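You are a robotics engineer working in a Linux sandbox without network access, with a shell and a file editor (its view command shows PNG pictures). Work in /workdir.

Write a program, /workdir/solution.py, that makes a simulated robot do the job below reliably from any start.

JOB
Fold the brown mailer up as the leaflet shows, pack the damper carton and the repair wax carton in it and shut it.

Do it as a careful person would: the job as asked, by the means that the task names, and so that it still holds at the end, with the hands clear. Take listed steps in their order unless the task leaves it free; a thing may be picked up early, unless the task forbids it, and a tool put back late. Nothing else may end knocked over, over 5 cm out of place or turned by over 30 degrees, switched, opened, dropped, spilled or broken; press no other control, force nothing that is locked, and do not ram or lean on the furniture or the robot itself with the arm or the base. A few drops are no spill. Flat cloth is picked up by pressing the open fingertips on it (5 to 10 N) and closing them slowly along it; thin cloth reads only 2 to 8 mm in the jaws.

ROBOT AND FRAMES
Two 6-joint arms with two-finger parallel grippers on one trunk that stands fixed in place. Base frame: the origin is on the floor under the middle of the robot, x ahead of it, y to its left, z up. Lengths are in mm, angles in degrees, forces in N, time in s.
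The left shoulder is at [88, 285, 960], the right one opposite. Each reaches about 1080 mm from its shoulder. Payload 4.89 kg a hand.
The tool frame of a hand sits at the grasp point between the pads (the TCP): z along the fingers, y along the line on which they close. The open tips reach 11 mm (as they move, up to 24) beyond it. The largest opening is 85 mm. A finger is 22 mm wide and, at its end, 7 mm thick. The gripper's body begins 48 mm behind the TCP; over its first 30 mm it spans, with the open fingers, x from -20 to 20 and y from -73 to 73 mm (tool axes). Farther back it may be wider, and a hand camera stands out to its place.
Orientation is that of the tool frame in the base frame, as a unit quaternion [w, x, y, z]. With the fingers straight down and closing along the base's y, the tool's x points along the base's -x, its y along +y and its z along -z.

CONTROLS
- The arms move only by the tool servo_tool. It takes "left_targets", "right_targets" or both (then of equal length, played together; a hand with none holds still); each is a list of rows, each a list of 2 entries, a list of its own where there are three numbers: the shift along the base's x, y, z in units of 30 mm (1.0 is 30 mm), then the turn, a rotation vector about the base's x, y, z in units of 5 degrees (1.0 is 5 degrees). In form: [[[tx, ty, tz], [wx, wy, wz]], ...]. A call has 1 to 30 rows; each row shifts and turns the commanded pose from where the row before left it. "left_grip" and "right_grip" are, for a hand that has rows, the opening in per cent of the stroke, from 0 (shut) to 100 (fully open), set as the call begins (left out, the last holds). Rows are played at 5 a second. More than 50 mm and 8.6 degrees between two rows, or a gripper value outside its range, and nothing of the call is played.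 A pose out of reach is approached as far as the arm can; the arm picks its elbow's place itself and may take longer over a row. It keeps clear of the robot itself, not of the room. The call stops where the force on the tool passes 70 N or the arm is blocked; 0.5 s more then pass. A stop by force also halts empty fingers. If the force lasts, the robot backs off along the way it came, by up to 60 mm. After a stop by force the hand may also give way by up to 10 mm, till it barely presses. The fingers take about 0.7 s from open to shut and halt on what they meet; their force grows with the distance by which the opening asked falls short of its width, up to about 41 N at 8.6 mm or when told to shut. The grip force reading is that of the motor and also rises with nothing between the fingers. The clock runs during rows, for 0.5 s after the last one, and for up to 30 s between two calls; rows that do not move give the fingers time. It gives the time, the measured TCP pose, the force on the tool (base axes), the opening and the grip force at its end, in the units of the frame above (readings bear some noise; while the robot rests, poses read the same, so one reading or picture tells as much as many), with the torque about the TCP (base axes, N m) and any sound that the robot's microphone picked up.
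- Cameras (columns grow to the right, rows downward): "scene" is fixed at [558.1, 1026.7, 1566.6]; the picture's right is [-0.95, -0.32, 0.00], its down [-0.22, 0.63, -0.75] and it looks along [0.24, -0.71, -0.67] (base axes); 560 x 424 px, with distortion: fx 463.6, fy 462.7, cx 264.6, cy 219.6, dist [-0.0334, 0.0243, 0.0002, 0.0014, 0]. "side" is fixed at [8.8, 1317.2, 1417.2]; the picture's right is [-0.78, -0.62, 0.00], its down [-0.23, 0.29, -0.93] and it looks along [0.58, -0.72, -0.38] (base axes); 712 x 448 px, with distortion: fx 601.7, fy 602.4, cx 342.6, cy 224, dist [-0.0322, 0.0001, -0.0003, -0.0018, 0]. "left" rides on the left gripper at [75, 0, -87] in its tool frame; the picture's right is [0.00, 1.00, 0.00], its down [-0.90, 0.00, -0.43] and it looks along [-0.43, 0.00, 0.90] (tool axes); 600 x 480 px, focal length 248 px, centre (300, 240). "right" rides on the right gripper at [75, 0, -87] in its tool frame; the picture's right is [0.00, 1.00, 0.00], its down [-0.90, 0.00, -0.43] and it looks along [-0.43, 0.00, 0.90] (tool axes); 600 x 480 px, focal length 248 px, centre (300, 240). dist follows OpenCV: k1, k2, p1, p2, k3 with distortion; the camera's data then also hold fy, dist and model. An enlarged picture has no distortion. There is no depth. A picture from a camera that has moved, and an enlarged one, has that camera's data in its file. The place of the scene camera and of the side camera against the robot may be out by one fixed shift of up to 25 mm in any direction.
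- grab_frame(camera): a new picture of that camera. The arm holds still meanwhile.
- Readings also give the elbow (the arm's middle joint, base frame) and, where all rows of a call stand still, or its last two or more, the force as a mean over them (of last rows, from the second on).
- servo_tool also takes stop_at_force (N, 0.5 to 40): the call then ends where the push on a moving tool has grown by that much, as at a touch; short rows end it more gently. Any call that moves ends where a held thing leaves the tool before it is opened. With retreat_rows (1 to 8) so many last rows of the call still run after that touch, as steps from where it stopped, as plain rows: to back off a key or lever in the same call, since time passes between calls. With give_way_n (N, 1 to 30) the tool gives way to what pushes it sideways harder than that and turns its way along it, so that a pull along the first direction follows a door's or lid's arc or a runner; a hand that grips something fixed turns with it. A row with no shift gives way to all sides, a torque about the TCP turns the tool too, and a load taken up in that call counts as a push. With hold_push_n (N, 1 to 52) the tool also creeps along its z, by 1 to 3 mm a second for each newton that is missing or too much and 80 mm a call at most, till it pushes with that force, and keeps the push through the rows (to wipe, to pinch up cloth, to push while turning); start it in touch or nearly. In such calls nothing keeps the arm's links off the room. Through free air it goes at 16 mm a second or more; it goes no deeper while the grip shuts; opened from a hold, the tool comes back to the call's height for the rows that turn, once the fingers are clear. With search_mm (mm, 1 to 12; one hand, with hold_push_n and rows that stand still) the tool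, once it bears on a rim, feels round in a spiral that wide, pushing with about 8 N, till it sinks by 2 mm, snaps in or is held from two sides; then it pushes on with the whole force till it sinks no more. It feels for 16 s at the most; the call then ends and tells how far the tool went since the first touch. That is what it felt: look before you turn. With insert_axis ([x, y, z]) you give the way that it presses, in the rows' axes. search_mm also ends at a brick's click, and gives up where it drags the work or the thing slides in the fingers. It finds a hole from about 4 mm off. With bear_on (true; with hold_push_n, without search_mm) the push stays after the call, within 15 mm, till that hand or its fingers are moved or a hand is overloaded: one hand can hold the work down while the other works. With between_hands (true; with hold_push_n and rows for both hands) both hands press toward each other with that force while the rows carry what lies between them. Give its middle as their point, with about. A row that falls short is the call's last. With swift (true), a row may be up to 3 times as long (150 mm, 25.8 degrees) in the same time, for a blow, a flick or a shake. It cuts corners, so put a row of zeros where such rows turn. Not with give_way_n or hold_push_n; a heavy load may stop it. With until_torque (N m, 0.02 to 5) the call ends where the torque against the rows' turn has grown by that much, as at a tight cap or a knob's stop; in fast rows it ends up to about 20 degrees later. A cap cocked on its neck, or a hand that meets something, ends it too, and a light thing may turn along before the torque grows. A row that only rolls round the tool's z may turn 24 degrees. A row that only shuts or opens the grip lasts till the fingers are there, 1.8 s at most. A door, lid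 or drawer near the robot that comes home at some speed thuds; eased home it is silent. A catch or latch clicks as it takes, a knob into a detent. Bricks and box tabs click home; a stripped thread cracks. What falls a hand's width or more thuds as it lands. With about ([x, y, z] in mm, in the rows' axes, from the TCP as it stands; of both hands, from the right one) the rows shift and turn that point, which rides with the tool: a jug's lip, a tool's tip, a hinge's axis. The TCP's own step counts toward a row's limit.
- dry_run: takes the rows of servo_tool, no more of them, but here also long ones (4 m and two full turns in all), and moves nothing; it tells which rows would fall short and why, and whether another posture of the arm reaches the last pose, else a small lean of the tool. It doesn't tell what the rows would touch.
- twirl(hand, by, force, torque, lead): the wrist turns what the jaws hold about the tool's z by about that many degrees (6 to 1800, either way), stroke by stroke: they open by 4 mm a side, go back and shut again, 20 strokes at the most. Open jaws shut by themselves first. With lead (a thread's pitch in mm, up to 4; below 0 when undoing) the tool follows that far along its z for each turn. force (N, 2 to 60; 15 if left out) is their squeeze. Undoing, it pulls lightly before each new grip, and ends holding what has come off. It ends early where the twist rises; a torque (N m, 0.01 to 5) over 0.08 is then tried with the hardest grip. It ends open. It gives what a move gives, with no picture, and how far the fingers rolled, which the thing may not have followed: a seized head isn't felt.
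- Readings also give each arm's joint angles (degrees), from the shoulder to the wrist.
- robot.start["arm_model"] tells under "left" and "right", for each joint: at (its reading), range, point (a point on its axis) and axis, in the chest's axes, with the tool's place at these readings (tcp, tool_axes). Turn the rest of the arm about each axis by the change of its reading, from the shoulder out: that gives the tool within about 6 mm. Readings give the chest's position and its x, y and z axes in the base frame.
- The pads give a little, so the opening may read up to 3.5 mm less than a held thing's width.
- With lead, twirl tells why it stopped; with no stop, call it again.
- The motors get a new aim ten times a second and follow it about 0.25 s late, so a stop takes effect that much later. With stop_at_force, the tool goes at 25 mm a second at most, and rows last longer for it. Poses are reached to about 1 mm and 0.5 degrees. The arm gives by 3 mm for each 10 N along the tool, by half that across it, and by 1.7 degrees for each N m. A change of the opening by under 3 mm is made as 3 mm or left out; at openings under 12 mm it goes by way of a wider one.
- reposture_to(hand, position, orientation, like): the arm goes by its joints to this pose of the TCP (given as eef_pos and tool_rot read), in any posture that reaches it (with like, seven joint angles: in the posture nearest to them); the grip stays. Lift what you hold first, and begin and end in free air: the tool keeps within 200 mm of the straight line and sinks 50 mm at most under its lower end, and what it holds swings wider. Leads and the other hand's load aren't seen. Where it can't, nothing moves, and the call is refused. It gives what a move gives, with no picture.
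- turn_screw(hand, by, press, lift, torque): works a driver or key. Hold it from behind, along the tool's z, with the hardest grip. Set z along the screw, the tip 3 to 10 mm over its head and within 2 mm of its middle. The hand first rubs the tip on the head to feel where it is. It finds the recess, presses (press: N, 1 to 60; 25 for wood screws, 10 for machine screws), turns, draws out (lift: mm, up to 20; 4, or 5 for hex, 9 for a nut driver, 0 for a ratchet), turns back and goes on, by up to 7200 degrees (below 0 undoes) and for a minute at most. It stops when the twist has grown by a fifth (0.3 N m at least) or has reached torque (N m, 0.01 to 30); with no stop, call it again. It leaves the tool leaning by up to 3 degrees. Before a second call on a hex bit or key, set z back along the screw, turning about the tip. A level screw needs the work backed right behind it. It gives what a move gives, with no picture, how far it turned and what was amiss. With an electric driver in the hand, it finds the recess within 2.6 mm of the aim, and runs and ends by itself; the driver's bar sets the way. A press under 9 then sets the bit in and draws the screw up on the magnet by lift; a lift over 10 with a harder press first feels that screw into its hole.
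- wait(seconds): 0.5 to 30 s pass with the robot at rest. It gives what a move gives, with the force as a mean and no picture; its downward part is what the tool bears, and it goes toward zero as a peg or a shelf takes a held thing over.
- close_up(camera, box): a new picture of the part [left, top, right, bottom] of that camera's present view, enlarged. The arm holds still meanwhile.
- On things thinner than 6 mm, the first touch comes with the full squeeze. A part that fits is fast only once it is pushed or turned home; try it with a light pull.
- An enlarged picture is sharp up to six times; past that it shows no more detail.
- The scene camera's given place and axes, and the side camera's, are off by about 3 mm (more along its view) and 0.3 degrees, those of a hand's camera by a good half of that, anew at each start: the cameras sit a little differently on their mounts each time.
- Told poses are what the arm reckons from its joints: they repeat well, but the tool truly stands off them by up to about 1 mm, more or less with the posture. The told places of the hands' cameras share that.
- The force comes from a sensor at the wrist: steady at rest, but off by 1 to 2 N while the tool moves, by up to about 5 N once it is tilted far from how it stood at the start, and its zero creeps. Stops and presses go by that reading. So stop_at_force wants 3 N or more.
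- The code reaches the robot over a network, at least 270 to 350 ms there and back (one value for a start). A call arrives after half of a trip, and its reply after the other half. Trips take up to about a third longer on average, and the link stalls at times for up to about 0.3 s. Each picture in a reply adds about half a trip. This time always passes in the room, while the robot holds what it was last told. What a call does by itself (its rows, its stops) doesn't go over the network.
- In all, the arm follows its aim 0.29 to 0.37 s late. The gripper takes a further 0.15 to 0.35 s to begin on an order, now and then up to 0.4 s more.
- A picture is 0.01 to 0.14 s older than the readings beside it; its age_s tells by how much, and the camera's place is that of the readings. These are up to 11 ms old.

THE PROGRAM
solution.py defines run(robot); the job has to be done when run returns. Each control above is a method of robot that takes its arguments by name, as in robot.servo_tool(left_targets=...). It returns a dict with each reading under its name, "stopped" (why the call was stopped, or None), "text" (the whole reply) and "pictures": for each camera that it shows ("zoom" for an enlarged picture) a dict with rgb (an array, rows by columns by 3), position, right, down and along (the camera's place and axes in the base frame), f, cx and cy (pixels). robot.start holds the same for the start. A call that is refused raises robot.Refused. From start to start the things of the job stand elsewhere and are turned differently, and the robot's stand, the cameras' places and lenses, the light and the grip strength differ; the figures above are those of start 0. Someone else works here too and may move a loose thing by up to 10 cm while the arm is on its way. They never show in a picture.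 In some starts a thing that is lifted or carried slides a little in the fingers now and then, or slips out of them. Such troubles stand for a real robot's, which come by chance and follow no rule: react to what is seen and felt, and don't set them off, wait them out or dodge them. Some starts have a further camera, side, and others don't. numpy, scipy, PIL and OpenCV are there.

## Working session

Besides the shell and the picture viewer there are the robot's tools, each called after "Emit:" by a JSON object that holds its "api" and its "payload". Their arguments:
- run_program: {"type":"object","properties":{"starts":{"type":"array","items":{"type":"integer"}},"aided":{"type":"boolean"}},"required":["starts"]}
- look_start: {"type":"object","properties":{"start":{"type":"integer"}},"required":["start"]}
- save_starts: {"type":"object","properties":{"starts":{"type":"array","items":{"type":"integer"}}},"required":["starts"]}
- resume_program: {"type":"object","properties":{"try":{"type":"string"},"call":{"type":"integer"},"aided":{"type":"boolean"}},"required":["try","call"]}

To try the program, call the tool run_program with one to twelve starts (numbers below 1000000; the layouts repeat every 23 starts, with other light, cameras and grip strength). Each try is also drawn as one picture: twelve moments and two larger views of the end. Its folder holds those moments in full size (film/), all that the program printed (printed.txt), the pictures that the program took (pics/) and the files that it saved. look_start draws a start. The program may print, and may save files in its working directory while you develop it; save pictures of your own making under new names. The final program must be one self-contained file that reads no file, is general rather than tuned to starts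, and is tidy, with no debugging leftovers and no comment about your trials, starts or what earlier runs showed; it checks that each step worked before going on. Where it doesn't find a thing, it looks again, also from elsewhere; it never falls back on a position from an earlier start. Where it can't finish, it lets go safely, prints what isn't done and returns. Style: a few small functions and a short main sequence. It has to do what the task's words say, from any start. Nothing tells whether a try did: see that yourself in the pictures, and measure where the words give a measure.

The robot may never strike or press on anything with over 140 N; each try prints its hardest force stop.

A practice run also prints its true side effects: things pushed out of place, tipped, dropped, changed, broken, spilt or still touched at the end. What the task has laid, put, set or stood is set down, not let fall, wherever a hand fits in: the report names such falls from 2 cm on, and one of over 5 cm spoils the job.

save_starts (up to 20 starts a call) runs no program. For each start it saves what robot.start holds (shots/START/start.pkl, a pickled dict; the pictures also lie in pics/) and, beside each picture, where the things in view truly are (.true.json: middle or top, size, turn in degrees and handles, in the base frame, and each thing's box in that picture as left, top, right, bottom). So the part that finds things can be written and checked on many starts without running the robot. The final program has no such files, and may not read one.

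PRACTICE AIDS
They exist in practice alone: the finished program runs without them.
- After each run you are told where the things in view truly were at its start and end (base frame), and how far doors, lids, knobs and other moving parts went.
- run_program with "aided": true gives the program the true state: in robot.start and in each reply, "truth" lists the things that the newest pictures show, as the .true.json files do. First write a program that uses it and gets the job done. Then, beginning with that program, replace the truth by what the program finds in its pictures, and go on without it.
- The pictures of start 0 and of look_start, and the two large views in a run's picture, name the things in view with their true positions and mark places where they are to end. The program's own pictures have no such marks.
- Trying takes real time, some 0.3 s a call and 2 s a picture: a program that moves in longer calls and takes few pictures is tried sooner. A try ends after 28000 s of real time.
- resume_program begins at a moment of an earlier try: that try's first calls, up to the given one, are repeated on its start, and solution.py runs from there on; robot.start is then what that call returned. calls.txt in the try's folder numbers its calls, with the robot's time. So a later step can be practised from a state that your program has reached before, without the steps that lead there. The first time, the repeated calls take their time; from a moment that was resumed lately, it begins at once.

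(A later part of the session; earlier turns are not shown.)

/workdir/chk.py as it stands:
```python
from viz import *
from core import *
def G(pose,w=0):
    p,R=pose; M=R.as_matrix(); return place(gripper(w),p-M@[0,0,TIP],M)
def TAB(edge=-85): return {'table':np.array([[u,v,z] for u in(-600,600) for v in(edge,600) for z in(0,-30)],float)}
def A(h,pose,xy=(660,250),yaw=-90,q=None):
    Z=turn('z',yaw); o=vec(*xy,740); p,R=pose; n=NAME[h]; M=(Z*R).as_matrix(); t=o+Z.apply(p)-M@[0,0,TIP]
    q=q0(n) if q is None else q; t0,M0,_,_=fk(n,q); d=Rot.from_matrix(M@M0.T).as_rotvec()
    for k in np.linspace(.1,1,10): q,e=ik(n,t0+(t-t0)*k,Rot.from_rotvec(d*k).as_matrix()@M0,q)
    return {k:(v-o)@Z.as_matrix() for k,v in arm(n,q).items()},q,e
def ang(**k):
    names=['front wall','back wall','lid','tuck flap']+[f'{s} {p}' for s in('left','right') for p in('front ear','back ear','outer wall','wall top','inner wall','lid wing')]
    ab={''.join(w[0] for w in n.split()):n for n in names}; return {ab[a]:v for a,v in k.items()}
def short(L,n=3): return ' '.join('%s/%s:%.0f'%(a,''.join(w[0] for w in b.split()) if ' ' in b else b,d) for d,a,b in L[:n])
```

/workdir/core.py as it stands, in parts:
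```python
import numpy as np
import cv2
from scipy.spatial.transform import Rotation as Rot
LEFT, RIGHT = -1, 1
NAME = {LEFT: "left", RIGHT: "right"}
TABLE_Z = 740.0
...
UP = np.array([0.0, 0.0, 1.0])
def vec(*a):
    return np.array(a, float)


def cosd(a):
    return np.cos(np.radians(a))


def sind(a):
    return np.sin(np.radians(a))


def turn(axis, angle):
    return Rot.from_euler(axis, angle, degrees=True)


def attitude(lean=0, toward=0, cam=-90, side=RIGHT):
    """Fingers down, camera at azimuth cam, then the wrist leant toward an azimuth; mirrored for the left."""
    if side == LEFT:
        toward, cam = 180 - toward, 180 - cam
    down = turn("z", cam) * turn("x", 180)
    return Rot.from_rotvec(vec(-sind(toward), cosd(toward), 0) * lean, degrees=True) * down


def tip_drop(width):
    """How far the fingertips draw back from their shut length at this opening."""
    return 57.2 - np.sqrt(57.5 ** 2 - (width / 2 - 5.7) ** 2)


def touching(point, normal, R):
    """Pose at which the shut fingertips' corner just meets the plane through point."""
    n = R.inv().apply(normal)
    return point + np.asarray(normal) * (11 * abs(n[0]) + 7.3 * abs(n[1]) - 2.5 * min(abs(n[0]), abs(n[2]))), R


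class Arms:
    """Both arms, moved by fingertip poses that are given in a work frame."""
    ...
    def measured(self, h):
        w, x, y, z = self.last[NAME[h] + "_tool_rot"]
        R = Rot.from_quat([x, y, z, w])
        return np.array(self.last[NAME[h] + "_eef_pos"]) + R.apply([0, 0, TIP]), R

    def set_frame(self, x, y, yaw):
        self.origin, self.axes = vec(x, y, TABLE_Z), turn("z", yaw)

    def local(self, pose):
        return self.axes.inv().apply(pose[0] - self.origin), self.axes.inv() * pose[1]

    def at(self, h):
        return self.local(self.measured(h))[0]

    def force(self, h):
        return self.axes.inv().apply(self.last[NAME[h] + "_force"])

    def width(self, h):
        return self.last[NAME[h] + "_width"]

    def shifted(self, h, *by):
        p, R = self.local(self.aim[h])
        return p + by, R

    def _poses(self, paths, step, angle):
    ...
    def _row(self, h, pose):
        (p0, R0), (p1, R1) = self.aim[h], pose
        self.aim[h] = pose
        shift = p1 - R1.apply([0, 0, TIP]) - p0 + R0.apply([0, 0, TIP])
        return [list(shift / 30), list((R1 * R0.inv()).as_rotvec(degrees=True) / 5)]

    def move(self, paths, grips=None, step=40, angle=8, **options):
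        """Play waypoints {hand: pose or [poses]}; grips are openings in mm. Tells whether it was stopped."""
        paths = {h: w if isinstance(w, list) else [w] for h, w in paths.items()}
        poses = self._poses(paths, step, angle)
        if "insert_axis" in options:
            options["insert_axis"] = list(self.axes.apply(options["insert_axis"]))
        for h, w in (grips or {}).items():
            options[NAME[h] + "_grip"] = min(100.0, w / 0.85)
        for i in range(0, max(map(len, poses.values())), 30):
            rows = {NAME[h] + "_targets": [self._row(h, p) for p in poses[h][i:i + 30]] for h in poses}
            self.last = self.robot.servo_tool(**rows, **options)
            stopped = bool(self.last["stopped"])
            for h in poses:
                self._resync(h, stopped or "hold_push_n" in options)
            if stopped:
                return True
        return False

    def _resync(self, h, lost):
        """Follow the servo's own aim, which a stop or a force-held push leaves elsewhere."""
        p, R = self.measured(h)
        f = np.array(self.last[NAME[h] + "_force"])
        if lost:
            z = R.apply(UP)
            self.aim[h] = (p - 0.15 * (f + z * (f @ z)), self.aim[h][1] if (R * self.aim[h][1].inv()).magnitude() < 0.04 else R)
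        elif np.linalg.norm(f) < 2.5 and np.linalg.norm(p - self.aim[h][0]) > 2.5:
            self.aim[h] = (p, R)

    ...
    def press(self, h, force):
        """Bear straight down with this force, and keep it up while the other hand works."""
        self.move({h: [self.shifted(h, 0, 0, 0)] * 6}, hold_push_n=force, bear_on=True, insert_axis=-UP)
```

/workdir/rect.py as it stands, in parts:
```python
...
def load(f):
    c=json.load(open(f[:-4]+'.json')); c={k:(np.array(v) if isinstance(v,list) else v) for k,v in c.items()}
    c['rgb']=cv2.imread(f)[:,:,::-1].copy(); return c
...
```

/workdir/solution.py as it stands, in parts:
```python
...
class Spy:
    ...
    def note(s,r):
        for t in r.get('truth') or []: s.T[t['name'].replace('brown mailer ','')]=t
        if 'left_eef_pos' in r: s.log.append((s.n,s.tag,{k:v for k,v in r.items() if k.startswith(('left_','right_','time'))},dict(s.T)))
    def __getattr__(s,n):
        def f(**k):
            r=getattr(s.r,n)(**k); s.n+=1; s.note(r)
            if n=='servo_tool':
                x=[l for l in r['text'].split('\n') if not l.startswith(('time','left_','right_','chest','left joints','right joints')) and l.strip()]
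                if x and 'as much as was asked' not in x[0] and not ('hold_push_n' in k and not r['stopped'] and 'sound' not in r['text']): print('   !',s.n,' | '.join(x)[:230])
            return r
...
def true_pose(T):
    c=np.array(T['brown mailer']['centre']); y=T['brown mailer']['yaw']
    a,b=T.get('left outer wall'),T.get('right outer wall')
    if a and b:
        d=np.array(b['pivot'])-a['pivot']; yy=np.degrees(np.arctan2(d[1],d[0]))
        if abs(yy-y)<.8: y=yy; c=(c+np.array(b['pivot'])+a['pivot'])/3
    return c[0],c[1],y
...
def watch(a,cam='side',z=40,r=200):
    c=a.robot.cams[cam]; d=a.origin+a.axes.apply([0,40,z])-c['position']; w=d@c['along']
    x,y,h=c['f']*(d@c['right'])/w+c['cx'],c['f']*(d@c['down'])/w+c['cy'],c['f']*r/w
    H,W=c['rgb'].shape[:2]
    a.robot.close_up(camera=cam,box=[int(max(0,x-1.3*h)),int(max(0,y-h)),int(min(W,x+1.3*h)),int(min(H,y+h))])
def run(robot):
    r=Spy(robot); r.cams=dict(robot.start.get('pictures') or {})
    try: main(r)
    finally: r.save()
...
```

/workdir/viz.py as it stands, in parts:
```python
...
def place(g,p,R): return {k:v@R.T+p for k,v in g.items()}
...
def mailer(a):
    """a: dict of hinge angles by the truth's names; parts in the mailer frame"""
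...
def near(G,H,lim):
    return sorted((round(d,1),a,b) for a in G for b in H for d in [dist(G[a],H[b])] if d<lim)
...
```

```bash
cd /workdir && python3 - <<'E'
s=open('core.py').read()
old=s[s.index("        for i in range(0, max(map(len, poses.values())), 30):"):s.index("    def _resync")]
new='''        while any(poses.values()):
            rows = {NAME[h] + "_targets": [self._row(h, p) for p in poses[h][:30]] for h in poses}
            self.last = self.robot.servo_tool(**rows, **options)
            stop = self.last["stopped"] or ""
            if "left the tool" in stop:
                played = int(re.search(r"row (\\d+)", self.last["text"]).group(1))
                self.aim.update({h: self.measured(h) for h in poses})
                poses = self._poses({h: [self.local(p) for p in w[played - 1:]] for h, w in poses.items()}, step, angle)
                continue
            for h in poses:
                self._resync(h, stop or "hold_push_n" in options)
            if stop:
                return True
            poses = {h: w[30:] for h, w in poses.items()}
        return False

'''
s=s.replace(old,new).replace("import numpy as np\n","import re\n\nimport numpy as np\n",1)
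open('core.py','w').write(s)
E
cat > dev.py <<'E'

# ---- development only
import pickle, sys
class Spy:
    def __init__(s,robot):
        s.r=robot; s.start=robot.start; s.Refused=robot.Refused; s.T={}; s.log=[]; s.n=0; s.tag=''; s.a=None; s.out=open('trace.txt','w'); s.prev={}; s.cur=[]; s.note(robot.start)
    def note(s,r):
        s.cur=[]
        for t in r.get('truth') or []: s.T[t['name'].replace('brown mailer ','')]=t; s.cur.append(t['name'].replace('brown mailer ',''))
        if 'left_eef_pos' in r: s.rd=r; s.log.append((s.n,s.tag,{k:v for k,v in r.items() if k.startswith(('left_','right_','time'))},dict(s.T)))
    def __getattr__(s,n):
        def f(**k):
            fr=sys._getframe(1)
            while 'self' in fr.f_locals and fr.f_back: fr=fr.f_back
            s.tag=fr.f_code.co_name
            r=getattr(s.r,n)(**k); s.n+=1; s.note(r); msg=''
            if n in('servo_tool','reposture_to'):
                x=[l for l in r['text'].split('\n') if not l.startswith(('time','left_','right_','chest','left joints','right joints')) and l.strip()]
                msg=' | '.join(x)
                if 'as much as was asked' in msg or ('hold_push_n' in k and not r['stopped'] and 'sound' not in msg and 'short' not in msg): msg=''
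            s.line(n,k,msg)
            return r
        return f
    def line(s,n,k,msg):
        a=s.a; f=lambda v:','.join('%.0f'%x for x in v).replace('-0','0'); t='%d %s'%(s.n,s.tag[:12])
        if a is not None and n in('servo_tool','reposture_to','wait'):
            keep=a.last; a.last=s.rd
            for h in NAME:
                F=a.force(h)
                if NAME[h]+'_targets' in k or np.linalg.norm(F)>2.5: t+=' %s(%s)'%(NAME[h][0].upper(),f(a.at(h)))+('w%.0f'%a.width(h) if a.width(h)>1 else '')+('F'+f(F) if np.linalg.norm(F)>1.8 else '')
            a.last=keep
        m=s.T.get('brown mailer'); now={abbr(n):round(x['now']) for n,x in s.T.items() if 'now' in x}
        if m and a is not None: now['M']=f(a.axes.inv().apply(np.array(m['centre'])-a.origin))+'y%.0ft%.0f'%((m['yaw']-a.axes.as_euler('zyx',degrees=True)[0]+180)%360-180,m.get('tilt',0))
        for c in('damper carton','repair wax carton'):
            if c in s.T and a is not None and s.T[c]['centre']!=s.prev.get(c): s.prev[c]=s.T[c]['centre']; t+=' %s:%s y%.0f t%s'%(c[:3],f(a.axes.inv().apply(np.array(s.T[c]['centre'])-a.origin)),s.T[c]['yaw']-a.axes.as_euler('zyx',degrees=True)[0],s.T[c].get('tilt',0))
        t+=' '+' '.join('%s=%s'%kv for kv in now.items() if s.prev.get(kv[0],0)!=kv[1]); s.prev.update(now)
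        s.out.write(t+(' !'+msg[:150] if msg else '')+'\n'); s.out.flush()
    def save(s): pickle.dump(s.log,open('log.pkl','wb'))
def true_pose(T):
    c=np.array(T['brown mailer']['centre']); y=T['brown mailer']['yaw']
    a,b=T.get('left outer wall'),T.get('right outer wall')
    if a and b:
        d=np.array(b['pivot'])-a['pivot']; yy=np.degrees(np.arctan2(d[1],d[0])); cc=(np.array(b['pivot'])+a['pivot'])/2
        if abs(yy-y)<.8 and np.linalg.norm((cc-c)[:2])<1.5: y=yy; c=(c+2*cc)/3
    return c[0],c[1],y
def abbr(n): return ''.join(w[0] for w in n.split())
CAMS={}
def watch(a,cam='side',at=(0,40,40),r=200):
    c=a.robot.cams.get(cam)
    if c is None: c=a.robot.cams[cam]=a.robot.grab_frame(camera=cam)['pictures'][cam]
    d=a.origin+a.axes.apply(at)-c['position']; w=d@c['along']
    x,y,h=c['f']*(d@c['right'])/w+c['cx'],c['f']*(d@c['down'])/w+c['cy'],c['f']*r/w
    H,W=c['rgb'].shape[:2]
    a.robot.close_up(camera=cam,box=[int(max(0,x-1.3*h)),int(max(0,y-h)),int(min(W,x+1.3*h)),int(min(H,y+h))])
def run(robot):
    r=Spy(robot); r.cams=dict(robot.start.get('pictures') or {}); a=r.a=Arms(r)
    try: main(a,r)
    finally: r.save()
E
cat > mk.sh <<'E'
cat core.py steps.py dev.py ${1:-t.py} > solution.py
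E
cat > tr.sh <<'E'
d=$(ls -d runs/* | tail -1); [ -n "$3" ] && d=$(ls -d runs/$3*); echo $d; sed -n "${1:-1},${2:-999}p" $d/trace.txt
E
chmod +x tr.sh
cat > steps.py <<'E'


# Places below are in the mailer's frame: u to the right, v toward the lid, z up from the table.
CARD = 3.0
HINGE_V = 56.5
EDGE_V = -72.0
STILL = 0, 0, 0


def feel_down(a, h, depth=25):
    """Lower the hand till it touches."""
    return a.move({h: a.shifted(h, 0, 0, -depth)}, stop_at_force=4)


def hold(a, h, spot, R, width, force=22, high=90):
    """Pin the blank to the table with the fingertips at this spot."""
    z = R.apply(UP)
    p = vec(*spot, CARD + 11 * abs(R.apply([1, 0, 0])[2])) + z * tip_drop(width)
    a.move({h: [(p + UP * high, R), (p + UP * 7, R)]}, {h: width})
    feel_down(a, h)
    a.press(h, force)


def lift(a, h, by=90):
    a.move({h: a.shifted(h, 0, 0, by)})


def shift_blank(a, path):
    """Cage the blank between fingertips in two opposite corners of its outline and slide it along the path."""
    R = attitude()
    corner = lambda h, gap: vec(h * (142 + 7.3 + gap), -h * (57.5 + 11 + gap), 0)
    a.move({h: [(corner(h, 8) + UP * z, R) for z in (120, 8)] for h in NAME}, {h: 0 for h in NAME})
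    for h in NAME:
        feel_down(a, h)
    level = {h: UP * (a.at(h)[2] + 0.3) for h in NAME}
    cage = lambda h, gap, place: a.local((vec(*place[:2], TABLE_Z) + turn("z", place[2]).apply(corner(h, gap) + level[h]),
                                          turn("z", place[2]) * R))
    a.move({h: [cage(h, 0.7, place) for place in path] for h in NAME}, step=12, angle=3)
    a.move({h: [cage(h, 4, path[-1]), (cage(h, 4, path[-1])[0] + UP * 70, cage(h, 4, path[-1])[1])] for h in NAME}, step=25)
    a.set_frame(*path[-1])


def back_arc(first, last, radius=128):
    R = attitude(55, 0, 180, LEFT)
    n = int(abs(last - first) // 9) + 2
    return [(vec(-106, HINGE_V + radius * cosd(t), radius * sind(t)), R) for t in np.linspace(first, last, n)]


def fold_back_wall(a):
    """Tip the blank on the table's edge, slip a finger under the lid and swing the back wall over."""
    start, R = back_arc(5.5, 6)[0]
    rock = attitude(20, -90)
    spot = vec(20, -100, CARD + 4) + rock.apply(UP) * tip_drop(85)
    a.move({LEFT: [(start + [-55, 0, z], R) for z in (90, 2)], RIGHT: [(spot + UP * z, rock) for z in (70, 5)]},
           {LEFT: 0, RIGHT: 85})
    a.move({RIGHT: (spot - UP * 11, rock)}, step=4)
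    a.move({LEFT: (start, R)}, step=15)
    a.move({RIGHT: (spot + UP * 5, rock)}, step=5)
    hold(a, RIGHT, (20, -38), rock, 85, high=15)
    a.move({LEFT: back_arc(6, 104)}, step=25)
    a.move({LEFT: back_arc(104, 40)}, step=25)
    a.move({RIGHT: a.shifted(RIGHT, 0, -20, 60)})
    hold(a, RIGHT, (152, 0), attitude(25, 0, 0), 85, force=28, high=60)
    a.move({LEFT: back_arc(40, 150)}, step=25)
    for t in (160, 165, 170):
        a.move({LEFT: back_arc(t - 1, t)}, step=25)
    a.move({LEFT: back_arc(170, 75)}, step=25)
    a.move({LEFT: a.shifted(LEFT, -70, 0, 0)})
    lift(a, RIGHT)
E
cat > t.py <<'E'
def main(a,r):
    p=true_pose(r.T); a.set_frame(*p)
    shift_blank(a,[p,(575+72,260,-90)])
    watch(a,'scene',(0,170,0),120)
    fold_back_wall(a)
    watch(a,'side')
E
./mk.sh
```

```text
(no output)
```

Emit:
{"api": "run_program", "payload": {"starts": [9], "aided": true}}

```text
start 9: the program ran to its end; ended at 59 s after 27 calls; force stops 0; side effects: none; picture: runs/014_start9/film.png
truly, at the start (base frame, mm): brown mailer middle [709.0, 235.0, 741.0], turned -90.0 degrees; damper carton middle [816.0, -109.0, 761.0], turned 84.0 degrees; brown mailer inside top [713.0, 235.0, 743.0], turned -90.0 degrees; repair wax carton middle [737.0, -101.0, 760.0], turned 84.0 degrees; brown mailer left front ear middle [622.0, 350.0, 741.0], turned to -0.0 degrees (shut 90.0, open 0.0); brown mailer front wall middle [621.0, 235.0, 741.0], turned to 0.0 degrees (shut 90.0, open 0.0); brown mailer left outer wall middle [708.0, 360.0, 741.0], turned to -0.0 degrees (shut 90.0, open 0.0); brown mailer left wall top middle [708.0, 395.0, 741.0], turned to 0.0 degrees (shut 90.0, open 0.0); brown mailer left inner wall middle [708.0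, 429.0, 741.0], turned to 0.0 degrees (shut 90.0, open 0.0); brown mailer right front ear middle [622.0, 120.0, 741.0], turned to -0.0 degrees (shut 90.0, open 0.0); brown mailer left back ear middle [795.0, 350.0, 741.0], turned to 0.0 degrees (shut 90.0, open 0.0); brown mailer back wall middle [797.0, 235.0, 741.0], turned to -0.0 degrees (shut 90.0, open 0.0); brown mailer right outer wall middle [709.0, 110.0, 741.0], turned to -0.0 degrees (shut 90.0, open 0.0); brown mailer right wall top middle [709.0, 75.0, 741.0], turned to 0.0 degrees (shut 90.0, open 0.0); brown mailer right back ear middle [796.0, 120.0, 741.0], turned to 0.0 degrees (shut 90.0, open 0.0); brown mailer right inner wall middle [709.0, 41.0, 741.0], turned to 0.0 degrees (shut 90.0, open 0.0)
truly, at the end (base frame, mm): brown mailer middle [640.0, 252.0, 742.0], turned -88.0 degrees; damper carton middle [816.0, -109.0, 761.0], turned 84.0 degrees; brown mailer inside top [644.0, 252.0, 743.0], turned -88.0 degrees; repair wax carton middle [737.0, -101.0, 760.0], turned 84.0 degrees; brown mailer right wall top middle [647.0, 92.0, 742.0], turned to 0.8 degrees (shut 90.0, open 0.0); brown mailer right outer wall middle [645.0, 127.0, 742.0], turned to -0.0 degrees (shut 90.0, open 0.0); brown mailer right inner wall middle [648.0, 58.0, 742.0], turned to -0.0 degrees (shut 90.0, open 0.0); brown mailer left lid wing middle [750.0, 360.0, 845.0], turned to 19.5 degrees (shut 90.0, open 0.0); brown mailer right back ear middle [718.0, 140.0, 766.0], turned to -1.2 degrees (shut 90.0, open 0.0); brown mailer right front ear middle [558.0, 133.0, 745.0], turned to 1.3 degrees (shut 90.0, open 0.0); brown mailer right lid wing middle [765.0, 152.0, 841.0], turned to 0.5 degrees (shut 90.0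, open 0.0); brown mailer left back ear middle [708.0, 370.0, 767.0], turned to -0.7 degrees (shut 90.0, open 0.0); brown mailer left inner wall middle [632.0, 446.0, 742.0], turned to 0.0 degrees (shut 90.0, open 0.0); brown mailer left wall top middle [633.0, 412.0, 742.0], turned to 0.0 degrees (shut 90.0, open 0.0); brown mailer back wall middle [714.0, 255.0, 768.0], turned to 56.9 degrees (shut 90.0, open 0.0); brown mailer left outer wall middle [635.0, 377.0, 742.0], turned to 0.1 degrees (shut 90.0, open 0.0)
truly, parts that move: brown mailer left front ear turns from 90 (shut) to 0 (open) degrees: -0 at the start, -0 to -0 on the way, 0 at the end; brown mailer front wall turns from 90 (shut) to 0 (open) degrees: 0 at the start, -3.6 to 17.5 on the way, 5.5 at the end; brown mailer left outer wall turns from 90 (shut) to 0 (open) degrees: -0 at the start, -0 to 2.2 on the way, 0.1 at the end; brown mailer left wall top turns from 90 (shut) to 0 (open) degrees: 0 at the start, 0 to 0 on the way, 0 at the end; brown mailer left inner wall turns from 90 (shut) to 0 (open) degrees: 0 at the start, 0 to 0 on the way, 0 at the end; brown mailer right front ear turns from 90 (shut) to 0 (open) degrees: -0 at the start, -0 to 2.3 on the way, 1.3 at the end; brown mailer left back ear turns from 90 (shut) to 0 (open) degrees: 0 at the start, -4.3 to 0 on the way, -0.7 at the end; brown mailer back wall turns from 90 (shut) to 0 (open) degrees: -0 at the start, -0.5 to 81.9 on the way, 56.9 at the end
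```

```bash
cd /workdir && ./tr.sh
```

```text
runs/014_start9
1 shift_blank L(-157,76,8) R(157,-77,9) dam:344,107,21 y174 t0 rep:336,28,20 y174 t0 M=0,0,1y0t0
2 feel_down L(-157,76,0) 
3 feel_down R(157,-77,0) 
4 shift_blank L(-175,8,1) R(125,-131,0) M=-26,-58,2y1t0
5 shift_blank L(-178,11,71) R(128,-134,71) 
6 watch M=-1,4,2y1t0
7 fold_back_wa L(-162,184,15) R(19,-96,-1)w85 
8 fold_back_wa R(19,-95,-16)w85F0,0,2 fw=-4 M=-1,2,18y1t12
9 fold_back_wa L(-106,184,13) M=0,1,18y1t12
10 fold_back_wa R(19,-96,0)w85 fw=-1 rfe=2 llw=1 M=0,1,18y1t10
11 hold R(20,-33,2)w85 rfe=1 llw=2 M=0,1,17y1t11
12 feel_down R(19,-33,-2)w85 fw=2 bw=2 row=1 llw=4 l=2 M=1,2,13y1t9
13 hold R(18,-32,-6)w86F4,-1,22 fw=7 low=1 bw=6 row=2 llw=10 M=1,2,8y0t7
14 fold_back_wa L(-107,25,125)F-2,2,0 R(18,-33,-5)w86F3,-4,23 fw=18 low=2 bw=82 rbe=-2 llw=35 l=5 M=1,0,19y1t18
15 fold_back_wa L(-108,157,87)F-5,6,9 R(18,-32,-6)w86F0,0,21 fw=6 low=1 bw=43 row=1 rbe=-1 llw=18 l=8 M=1,3,1y1t0
16 fold_back_wa R(19,-53,42)w85 low=0 bw=42 row=0 l=1 M=7,-5,2y2t0
17 hold R(147,0,2)w85 bw=41 M=8,-6,2y2t0
18 feel_down R(147,0,-4)w85F1,-1,2 M=8,-7,2y2t0
19 hold R(147,0,-5)w86F5,-6,29 
20 fold_back_wa L(-107,-54,65)F-1,1,1 R(146,0,-5)w86F4,-5,29 rwt=1 rbe=-13 llw=40
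21 fold_back_wa L(-106,-64,45)F-1,1,2 R(147,0,-5)w86F4,-5,29 lbe=-2 rbe=-14 llw=49
22 fold_back_wa L(-107,-67,34)F-2,0,2 R(147,0,-5)w86F4,-5,28 lbe=-4 rbe=-15 llw=54
23 fold_back_wa L(-106,-70,23) R(146,0,-5)w86F5,-5,29 lbe=-1 rbe=-8 llw=25 rlw=5
24 fold_back_wa L(-106,89,124) R(146,0,-5)w86F4,-5,29 bw=57 rbe=-1 llw=22 l=0 rlw=0
25 fold_back_wa L(-177,89,124) R(146,0,-5)w86F1,-6,29 llw=20
26 lift R(147,-1,71)w85 
27 watch 
```

```bash
cd /workdir && python3 - <<'E'
s=open('steps.py').read()
s=s[:s.index("def back_arc")]+'''def back_arc(first, last, radius=186):
    R = attitude(55, 0, 180, LEFT)
    n = int(abs(last - first) // 9) + 2
    return [(vec(-55, HINGE_V + radius * cosd(t), radius * sind(t)), R) for t in np.linspace(first, last, n)]


def fold_back_wall(a):
    """Tip the blank on the table's edge, slip a finger under the lid and swing the back wall over."""
    start, R = back_arc(4, 6)[0]
    rock = attitude(20, -90)
    spot = vec(20, -100, CARD + 4) + rock.apply(UP) * tip_drop(85)
    a.move({LEFT: [(start + [-105, 30, 90], R), (start + [-105, 30, 2], R)], RIGHT: [(spot + UP * z, rock) for z in (70, 5)]},
           {LEFT: 0, RIGHT: 85})
    a.move({RIGHT: (spot - UP * 11, rock)}, step=4)
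    a.move({LEFT: [(start + [-30, 15, 0], R), (start, R)]}, step=20)
    a.move({RIGHT: (spot + UP * 25, rock)}, step=8)
    hold(a, RIGHT, (20, -8), attitude(35, -90), 85, high=35)
    a.move({LEFT: back_arc(4, 108)}, step=30)
    a.move({LEFT: back_arc(108, 42)}, step=30)
    a.move({RIGHT: a.shifted(RIGHT, 0, -20, 60)})
    hold(a, RIGHT, (172, 0), attitude(20, 0, 0), 85, high=60)
    a.move({LEFT: back_arc(42, 150)}, step=30)
    for t in (160, 165, 170, 174):
        a.move({LEFT: back_arc(t - 1, t)}, step=30)
    a.move({LEFT: back_arc(174, 72)}, step=30)
    a.move({LEFT: a.shifted(LEFT, -120, 0, 0)})
    lift(a, RIGHT)
'''
open('steps.py','w').write(s)
E
cat > t.py <<'E'
def main(a,r):
    p=true_pose(r.T); a.set_frame(*p)
    shift_blank(a,[p,(575+72,260,-90)]); a.set_frame(*true_pose(r.T))
    watch(a,'scene',(0,60,90),130)
    fold_back_wall(a)
    watch(a,'side')
E
./mk.sh
```

```text
(no output)
```

Emit:
{"api": "run_program", "payload": {"starts": [9], "aided": true}}

```text
start 9: the program ran to its end; ended at 62 s after 28 calls; force stops 0; side effects: none; picture: runs/015_start9/film.png
truly, at the start (base frame, mm): brown mailer middle [709.0, 235.0, 741.0], turned -90.0 degrees; damper carton middle [816.0, -109.0, 761.0], turned 84.0 degrees; brown mailer inside top [713.0, 235.0, 743.0], turned -90.0 degrees; repair wax carton middle [737.0, -101.0, 760.0], turned 84.0 degrees; brown mailer left front ear middle [622.0, 350.0, 741.0], turned to -0.0 degrees (shut 90.0, open 0.0); brown mailer front wall middle [621.0, 235.0, 741.0], turned to 0.0 degrees (shut 90.0, open 0.0); brown mailer left outer wall middle [708.0, 360.0, 741.0], turned to -0.0 degrees (shut 90.0, open 0.0); brown mailer left wall top middle [708.0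, 395.0, 741.0], turned to 0.0 degrees (shut 90.0, open 0.0); brown mailer left inner wall middle [708.0, 429.0, 741.0], turned to 0.0 degrees (shut 90.0, open 0.0); brown mailer right front ear middle [622.0, 120.0, 741.0], turned to -0.0 degrees (shut 90.0, open 0.0); brown mailer left back ear middle [795.0, 350.0, 741.0], turned to 0.0 degrees (shut 90.0, open 0.0); brown mailer back wall middle [797.0, 235.0, 741.0], turned to -0.0 degrees (shut 90.0, open 0.0); brown mailer right outer wall middle [709.0, 110.0, 741.0], turned to -0.0 degrees (shut 90.0, open 0.0); brown mailer right wall top middle [709.0, 75.0, 741.0], turned to 0.0 degrees (shut 90.0, open 0.0); brown mailer right back ear middle [796.0, 120.0, 741.0], turned to 0.0 degrees (shut 90.0, open 0.0); brown mailer right inner wall middle [709.0, 41.0, 741.0], turned to 0.0 degrees (shut 90.0, open 0.0)
truly, at the end (base frame, mm): brown mailer middle [654.0, 253.0, 742.0], turned -86.0 degrees; damper carton middle [816.0, -109.0, 761.0], turned 84.0 degrees; brown mailer inside top [658.0, 253.0, 743.0], turned -86.0 degrees; repair wax carton middle [737.0, -101.0, 760.0], turned 84.0 degrees; brown mailer right lid wing middle [708.0, 151.0, 856.0], turned to -0.0 degrees (shut 90.0, open 0.0); brown mailer right wall top middle [666.0, 94.0, 742.0], turned to -0.3 degrees (shut 90.0, open 0.0); brown mailer right inner wall middle [668.0, 59.0, 742.0], turned to 0.3 degrees (shut 90.0, open 0.0); brown mailer right back ear middle [723.0, 143.0, 771.0], turned to -1.2 degrees (shut 90.0, open 0.0); brown mailer right outer wall middle [663.0, 128.0, 742.0], turned to 0.0 degrees (shut 90.0, open 0.0); brown mailer left lid wing middle [693.0, 361.0, 856.0], turned to -0.9 degrees (shut 90.0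, open 0.0); brown mailer right front ear middle [576.0, 132.0, 743.0], turned to 1.3 degrees (shut 90.0, open 0.0); brown mailer lid middle [701.0, 256.0, 856.0], turned to 26.3 degrees (shut 90.0, open 0.0); brown mailer left back ear middle [707.0, 372.0, 771.0], turned to -1.2 degrees (shut 90.0, open 0.0); brown mailer back wall middle [715.0, 257.0, 773.0], turned to 82.8 degrees (shut 90.0, open 0.0); brown mailer tuck flap middle [673.0, 254.0, 934.0], turned to 1.2 degrees (shut 90.0, open 0.0); brown mailer front wall middle [567.0, 247.0, 742.0], turned to 1.3 degrees (shut 90.0, open 0.0)
truly, parts that move: brown mailer left front ear turns from 90 (shut) to 0 (open) degrees: -0 at the start, -0 to -0 on the way, 0 at the end; brown mailer front wall turns from 90 (shut) to 0 (open) degrees: 0 at the start, -3.6 to 4.8 on the way, 1.3 at the end; brown mailer left outer wall turns from 90 (shut) to 0 (open) degrees: -0 at the start, -0.1 to -0 on the way, 0 at the end; brown mailer left wall top turns from 90 (shut) to 0 (open) degrees: 0 at the start, 0 to 0 on the way, 0 at the end; brown mailer left inner wall turns from 90 (shut) to 0 (open) degrees: 0 at the start, 0 to 0 on the way, 0 at the end; brown mailer right front ear turns from 90 (shut) to 0 (open) degrees: -0 at the start, -0 to 2.3 on the way, 1.3 at the end; brown mailer left back ear turns from 90 (shut) to 0 (open) degrees: 0 at the start, -1.2 to 0 on the way, -1.2 at the end; brown mailer back wall turns from 90 (shut) to 0 (open) degrees: -0 at the start, -0.6 to 105.4 on the way, 82.8 at the end
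```

```bash
cd /workdir && ./tr.sh 6
```

```text
runs/015_start9
6 watch M=0,0,2y-0t0
7 fold_back_wa L(-160,272,15) R(20,-95,0)w85 
8 fold_back_wa R(20,-95,-15)w85F0,-1,5 fw=-4 bw=-1 M=0,-4,26y-0t17
9 fold_back_wa L(-56,242,13) R(20,-95,-15)w85F0,-1,4 
10 fold_back_wa R(20,-95,20)w85 fw=-1 rfe=2 bw=0 M=1,-4,26y1t15
11 hold R(21,0,8)w85F0,0,4 fw=5 rfe=1 bw=8 llw=7 l=4 M=1,-2,14y-0t10
12 feel_down R(20,0,4)w85F-1,-2,2 fw=4 bw=12 row=1 llw=9 l=7 M=0,-3,9y1t7
13 hold R(20,1,-2)w86F3,0,22 fw=1 bw=21 llw=13 l=9 M=0,-2,1y-0t0
14 fold_back_wa L(-56,-2,177) R(20,1,-2)w86F2,0,21 bw=105 llw=-1 tf=1
15 fold_back_wa L(-55,194,125) R(20,1,-2)w86F2,-1,22 bw=49 l=1
16 fold_back_wa R(20,-21,45)w85 bw=48 M=1,-3,2y-0t0
17 hold R(168,0,2)w85 M=1,-3,1y-0t0
18 feel_down R(167,0,-6)w85F1,-1,2 row=0 M=1,-3,2y-0t0
19 hold R(168,1,-6)w86F2,-6,24 
20 fold_back_wa L(-55,-105,94) R(168,1,-6)w86F0,-3,22 rbe=-2 l=24
21 fold_back_wa L(-56,-119,64)F-1,1,2 R(168,1,-6)w86F0,-3,21 rbe=-5 l=36
22 fold_back_wa L(-56,-124,49)F-1,0,2 R(168,1,-6)w86F0,-3,21 rbe=-7 l=42
23 fold_back_wa L(-56,-127,33)F-1,0,2 R(168,1,-6)w86F0,-3,21 l=49
24 fold_back_wa L(-56,-129,20)F0,0,2 R(168,1,-6)w86F-1,-3,21 l=54
25 fold_back_wa L(-56,113,177) R(168,1,-6)w86F-1,-4,22 lbe=-1 bw=83 rbe=-1 l=26
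26 fold_back_wa L(-175,113,177) R(168,1,-6)w86F-1,-3,21 
27 lift R(168,-1,73)w85 
28 watch 
```

```bash
cd /workdir && python3 - <<'E'
import pickle
L=pickle.load(open('runs/015_start9/log.pkl','rb'))
for n,tag,r,T in L[16:]:
    print(n,T['brown mailer']['centre'],T['brown mailer']['yaw'],T['right outer wall']['centre'],T['left outer wall']['centre'],T['back wall']['now'],T['back wall']['centre'])
E
ls runs/015_start9/film runs/015_start9/pics
```

```text
17 [654.0, 253.0, 741.0] -86.0 [663.0, 128.0, 742.0] [645.0, 378.0, 742.0] 48.3 [732.0, 259.0, 765.0]
18 [654.0, 253.0, 742.0] -86.0 [663.0, 128.0, 742.0] [645.0, 378.0, 742.0] 48.3 [732.0, 259.0, 765.0]
19 [654.0, 253.0, 742.0] -86.0 [663.0, 128.0, 741.0] [645.0, 378.0, 742.0] 48.5 [732.0, 259.0, 765.0]
20 [654.0, 253.0, 742.0] -86.0 [663.0, 128.0, 742.0] [645.0, 378.0, 742.0] 48.5 [732.0, 259.0, 765.0]
21 [654.0, 253.0, 742.0] -86.0 [663.0, 128.0, 742.0] [645.0, 378.0, 742.0] 48.5 [732.0, 259.0, 765.0]
22 [654.0, 253.0, 742.0] -86.0 [663.0, 128.0, 742.0] [645.0, 378.0, 742.0] 48.5 [732.0, 259.0, 765.0]
23 [654.0, 253.0, 742.0] -86.0 [663.0, 128.0, 742.0] [645.0, 378.0, 742.0] 48.5 [732.0, 259.0, 765.0]
24 [654.0, 253.0, 742.0] -86.0 [663.0, 128.0, 742.0] [645.0, 378.0, 742.0] 48.5 [732.0, 259.0, 765.0]
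25 [654.0, 253.0, 742.0] -86.0 [663.0, 128.0, 742.0] [645.0, 378.0, 742.0] 82.8 [715.0, 257.0, 773.0]
26 [654.0, 253.0, 742.0] -86.0 [663.0, 128.0, 742.0] [645.0, 378.0, 742.0] 82.8 [715.0, 257.0, 773.0]
27 [654.0, 253.0, 742.0] -86.0 [663.0, 128.0, 742.0] [645.0, 378.0, 742.0] 82.8 [715.0, 257.0, 773.0]
runs/015_start9/film:
00_0s.png
01_5s.png
02_11s.png
03_17s.png
04_23s.png
05_29s.png
06_35s.png
07_41s.png
08_48s.png
09_54s.png
10_60s.png
11_62s.png

runs/015_start9/pics:
000_left.json
000_left.png
000_right.json
000_right.png
000_scene.json
000_scene.png
000_side.json
000_side.png
008_zoom.json
008_zoom.png
038_zoom.json
038_zoom.png
```

View /workdir/runs/015_start9/film.png

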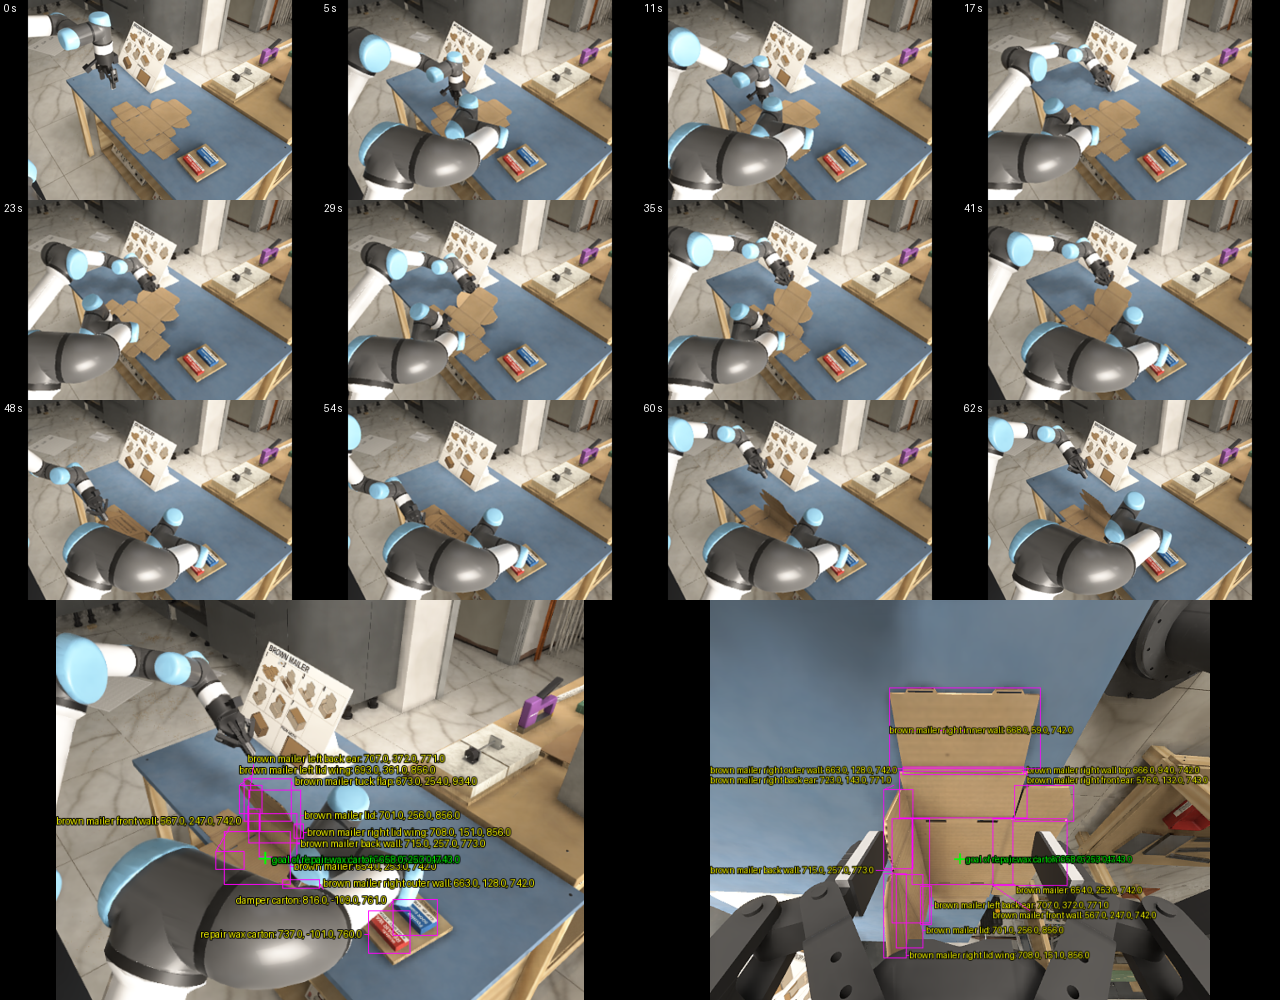

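```bash
cd /workdir && ./tr.sh 1 6; python3 - <<'E'
import pickle
for run in ('014','015'):
  L=pickle.load(open(f'runs/{run}_start9/log.pkl','rb'))
  for n,tag,r,T in L[1:6]:
    print(n,T['brown mailer']['centre'],T['brown mailer']['yaw'],r['left_eef_pos'],r['right_eef_pos'],r['left_force'],r['right_force'],r['left_width'])
E
```

```text
runs/015_start9
1 shift_blank L(-157,76,8) R(157,-77,9) dam:344,107,21 y174 t0 rep:336,28,20 y174 t0 M=0,0,1y0t0
2 feel_down L(-157,76,0) 
3 feel_down R(157,-77,0) 
4 shift_blank L(-175,7,1) R(126,-130,3)F1,2,4 M=-19,-51,2y4t0
5 shift_blank L(-179,11,71) R(128,-135,71) M=-19,-52,2y4t0
6 watch M=0,0,2y-0t0
1 [709.0, 235.0, 741.0] -90.0 [784.7, 392.1, 772.4] [631.7, 78.2, 772.8] [0.3, -0.1, 0.5] [0.1, 0.2, 0.3] 0.0
2 [709.0, 235.0, 741.0] -90.0 [784.7, 392.1, 763.9] [631.9, 78.2, 772.5] [0.1, -0.3, 1.5] [-0.2, 0.0, 0.1] 0.0
3 [709.0, 235.0, 741.0] -90.0 [784.8, 392.2, 763.9] [632.1, 78.2, 764.0] [0.3, 0.1, 0.6] [0.5, 0.2, 0.9] 0.0
4 [651.0, 261.0, 742.0] -89.0 [716.9, 410.4, 764.7] [578.3, 110.3, 764.1] [0.4, 0.4, -0.3] [-0.3, -0.8, -0.3] 0.0
5 [651.0, 261.0, 742.0] -89.0 [719.7, 413.5, 834.7] [574.7, 106.9, 834.6] [0.1, -0.2, -0.6] [0.1, 0.0, -0.6] 0.0
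1 [709.0, 235.0, 741.0] -90.0 [784.9, 392.4, 772.3] [631.9, 78.1, 772.8] [0.3, -0.2, 0.7] [-0.2, -0.1, 0.5] 0.0
2 [709.0, 235.0, 741.0] -90.0 [784.8, 392.2, 763.9] [632.2, 77.9, 772.5] [0.5, 0.1, 1.0] [-0.1, -0.1, 0.1] 0.0
3 [709.0, 235.0, 741.0] -90.0 [784.8, 392.2, 763.9] [632.0, 78.0, 764.0] [0.5, 0.0, 0.8] [0.4, 0.0, 1.2] 0.0
4 [658.0, 254.0, 742.0] -86.0 [716.3, 410.2, 764.9] [578.5, 109.5, 766.9] [0.2, 0.0, -0.3] [1.7, -0.8, 4.2] 0.0
5 [657.0, 254.0, 742.0] -86.0 [719.8, 413.8, 834.9] [574.5, 107.2, 834.8] [-0.2, -0.3, -0.7] [0.2, 0.0, -0.5] 0.0
```

```bash
cd /workdir && cat > /tmp/a.py <<'E'
import sys; sys.path.insert(0,'/workdir')
from chk import *
W=attitude(55,-90)
def wp(f,u=35,r=48):
    n=vec(0,-sind(f),-cosd(f)); return touching(vec(u,-56.5-r*cosd(f),1.5+r*sind(f))+1.5*n,n,W)
for lean,az,c in((30,-15,(-70,20)),(30,-25,(-78,24)),(35,-22,(-80,24)),(25,-35,(-78,26))):
    R=attitude(lean,az,-90,LEFT); p=vec(*c,3+4)
    g=G((p,R),0); a,q,e=A(LEFT,(p,R)); print(lean,az,c,'q',q.round(),e.round())
    for t in(90,140,150,165):
        m=mailer(ang(bw=86,fw=t)); m.pop('floor')
        gw=G(wp(t)); aw,qw,ew=A(RIGHT,wp(t))
        print('   ',t,short(near({**g,**a},m,15)),'|',short(near({**g,**a},{**gw,**aw},60),2),'|',short(near(gw,m,8)),qw.round(),ew.round())
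E
python3 /tmp/a.py
```

```text
30 -15 (-70, 20) q [-16.  36. 110. 145.  60. -16.] 0.0
    90 blk/llw:0 fol+/low:9 pad+/low:14 |  | pad+/fw:0 pad-/fw:0 fol+/fw:5 [ 52.  60.  80. 180. 131.  37.] 0.0
    140 blk/llw:0 lnk+/lfe:5 lnk+/fw:5 |  | pad+/fw:0 pad-/fw:0 fol+/fw:6 [ 50.  63.  74. 180. 129.  34.] 0.0
    150 blk/llw:0 lnk+/lfe:2 cpl+/lfe:7 |  | pad+/fw:0 pad-/fw:0 fol+/fw:6 [ 50.  64.  73. 181. 129.  34.] 0.0
    165 blk/llw:0 pad+/fw:3 pad-/fw:4 |  | pad+/fw:0 pad-/fw:0 fol+/fw:5 [ 49.  66.  72. 181. 128.  34.] 0.0
30 -25 (-78, 24) q [-17.  36. 113. 154.  60. -15.] 0.0
    90 fol+/low:4 blk/llw:4 pad+/low:7 |  | pad+/fw:0 pad-/fw:0 fol+/fw:5 [ 52.  60.  80. 180. 131.  37.] 0.0
    140 fol+/low:4 blk/llw:4 lnk-/fw:5 |  | pad+/fw:0 pad-/fw:0 fol+/fw:6 [ 50.  63.  74. 180. 129.  34.] 0.0
    150 lnk+/lfe:2 fol+/low:4 blk/llw:4 |  | pad+/fw:0 pad-/fw:0 fol+/fw:6 [ 50.  64.  73. 181. 129.  34.] 0.0
    165 fol+/low:4 blk/llw:4 pad+/fw:6 |  | pad+/fw:0 pad-/fw:0 fol+/fw:5 [ 49.  66.  72. 181. 128.  34.] 0.0
35 -22 (-80, 24) q [-19.  37. 113. 152.  55. -18.] 0.0
    90 fol+/low:2 pad+/low:5 blk/llw:5 |  | pad+/fw:0 pad-/fw:0 fol+/fw:5 [ 52.  60.  80. 180. 131.  37.] 0.0
    140 fol+/low:2 lnk-/fw:4 pad+/low:5 |  | pad+/fw:0 pad-/fw:0 fol+/fw:6 [ 50.  63.  74. 180. 129.  34.] 0.0
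    150 fol+/low:2 lnk+/lfe:2 pad+/low:5 |  | pad+/fw:0 pad-/fw:0 fol+/fw:6 [ 50.  64.  73. 181. 129.  34.] 0.0
    165 fol+/low:2 pad+/low:5 blk/llw:5 |  | pad+/fw:0 pad-/fw:0 fol+/fw:5 [ 49.  66.  72. 181. 128.  34.] 0.0
25 -35 (-78, 26) q [-14.  35. 114. 159.  67. -12.] 0.0
    90 fol+/low:5 blk/llw:5 pad+/low:8 |  | pad+/fw:0 pad-/fw:0 fol+/fw:5 [ 52.  60.  80. 180. 131.  37.] 0.0
    140 fol+/low:5 blk/llw:5 lnk-/fw:6 |  | pad+/fw:0 pad-/fw:0 fol+/fw:6 [ 50.  63.  74. 180. 129.  34.] 0.0
    150 lnk+/lfe:4 fol+/low:5 blk/llw:5 |  | pad+/fw:0 pad-/fw:0 fol+/fw:6 [ 50.  64.  73. 181. 129.  34.] 0.0
    165 fol+/low:5 blk/llw:5 pad+/low:8 |  | pad+/fw:0 pad-/fw:0 fol+/fw:5 [ 49.  66.  72. 181. 128.  34.] 0.0
```

```bash
cd /workdir && python3 - <<'E'
s=open('steps.py').read()
s=s.replace('''    z = R.apply(UP)
    p = vec(*spot, CARD + 11 * abs(R.apply([1, 0, 0])[2])) + z * tip_drop(width)
''','''    p = touching(vec(*spot, CARD), UP, R)[0] + R.apply(UP) * tip_drop(width)
''')
s=s.replace("a.at(h)[2] + 0.3","a.at(h)[2] - 1.3").replace("step=12, angle=3","step=9, angle=2.5")
s=s.replace('''    a.move({h: [cage(h, 4, path[-1]), (cage(h, 4, path[-1])[0] + UP * 70, cage(h, 4, path[-1])[1])] for h in NAME}, step=25)
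    a.set_frame(*path[-1])
''','''    a.set_frame(*path[-1])
    a.move({h: [(corner(h, 4) + UP * z, R) for z in (2, 80)] for h in NAME}, step=25)
''')
s=s[:s.index("def back_arc")]+'''def steps(first, last, by=9):
    return np.linspace(first, last, int(abs(last - first) // by) + 2)


def back_arc(first, last):
    """The finger starts under the tuck flap, where the lever is long, and ends next to the back wall."""
    def pose(t):
        R = attitude(np.interp(t, [112, 135], [55, 35]), 0, 180, LEFT)
        r = np.interp(t, [110, 130, 145], [186, 130, 82])
        n = vec(0, sind(t), -cosd(t))
        p = touching(vec(-55, HINGE_V + r * cosd(t), CARD / 2 + r * sind(t)) + n * CARD / 2, n, R)[0]
        return np.maximum(p, [-99, -999, 13]), R
    return [pose(t) for t in steps(first, last, 7)]


def fold_back_wall(a):
    """Tip the blank on the table's edge, slip a finger under the lid and swing the back wall over."""
    start, R = back_arc(7, 7)[0]
    rock = attitude(20, -90)
    spot = vec(20, -100, CARD + 4) + rock.apply(UP) * tip_drop(85)
    a.move({LEFT: [(start + [-105, 30, 90], R), (start + [-105, 30, 2], R)], RIGHT: [(spot + UP * z, rock) for z in (70, 5)]},
           {LEFT: 0, RIGHT: 85})
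    a.move({RIGHT: (spot - UP * 11, rock)}, step=4)
    a.move({LEFT: [(start + [-30, 15, 0], R), (start, R)]}, step=20)
    a.move({RIGHT: (spot + UP * 25, rock)}, step=8)
    hold(a, RIGHT, (20, -8), attitude(35, -90), 85, high=35)
    a.move({LEFT: back_arc(7, 108)}, step=30)
    a.move({LEFT: back_arc(108, 44)}, step=30)
    a.move({RIGHT: a.shifted(RIGHT, 0, -20, 60)})
    hold(a, RIGHT, (172, 0), attitude(20, 0, 0), 85, high=60)
    a.move({LEFT: back_arc(44, 148)}, step=25)
    a.move({LEFT: back_arc(148, 70)}, step=25)
    a.move({LEFT: a.shifted(LEFT, -130, 0, 0)})
    lift(a, RIGHT)


def front_arc(first, last):
    R = attitude(55, -90)
    def pose(t):
        n = vec(0, -sind(t), -cosd(t))
        return touching(vec(35, -HINGE_V - 48 * cosd(t), CARD / 2 + 48 * sind(t)) + n * CARD / 2, n, R)
    return [pose(t) for t in steps(first, last)]


def fold_front_wall(a):
    """Lift the front wall where it overhangs the table and swing it over."""
    R = front_arc(40, 40)[0][1]
    a.move({LEFT: (vec(-150, -20, 170), attitude(25, -35, -90, LEFT)),
            RIGHT: (vec(120, -150, 100), R)}, {LEFT: 0, RIGHT: 0})
    hold(a, LEFT, (-76, 24), attitude(25, -35, -90, LEFT), 0, force=30)
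    a.move({RIGHT: [(vec(35, -150, 20), R), (vec(35, -140, -26), R), (vec(35, -104, -26), R)]}, step=25)
    a.move({RIGHT: front_arc(40, 158)}, step=10)
    a.move({RIGHT: front_arc(158, 70) + [(vec(35, -110, 100), R)]}, step=12)
    a.move({LEFT: a.shifted(LEFT, -20, -20, 110)})


def ear_arc(h, end, first, last):
    """Fingertip poses round the hinge of an ear; end is -1 at the front wall and 1 at the back wall."""
    def pose(t):
        R = attitude() if end < 0 else attitude(np.interp(t, [30, 130], [45, 20]), np.interp(t, [50, 130], [0, -90]), -90, h)
        along, n = vec(h * cosd(t), -end * sind(t), 0), vec(h * sind(t), end * cosd(t), 0)
        return touching(vec(h * 90, end * HINGE_V, 22) + along * 38 + n * CARD / 2, n, R)
    return [pose(t) for t in steps(first, last)]


def fold_ears(a, h):
    hold(a, -h, (-h * 172, 0), attitude(20, 0, 0, -h), 85)
    for end in (1, -1):
        p, R = ear_arc(h, end, -28, -28)[0]
        a.move({h: [(p + [h * 50, 0, 90], R), (p + [h * 35 * (end > 0), 0, 35], R), (p, R)]}, {h: 0})
        a.move({h: ear_arc(h, end, -28, 168)}, step=10)
        a.move({h: ear_arc(h, end, 168, 65)}, step=12)
        a.move({h: a.shifted(h, h * 20, 0, 70)})
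    lift(a, -h)
'''
open('steps.py','w').write(s)
E
cat > t.py <<'E'
def main(a,r):
    p=true_pose(r.T); a.set_frame(*p)
    shift_blank(a,[p,(575+72,260,-90)]); a.set_frame(*true_pose(r.T))
    watch(a,'scene',(0,60,90),130)
    fold_back_wall(a)
    watch(a,'side',(0,0,0),150)
    fold_front_wall(a)
    fold_ears(a,RIGHT)
    fold_ears(a,LEFT)
    watch(a,'side')
E
./mk.sh
```

```text
(no output)
```

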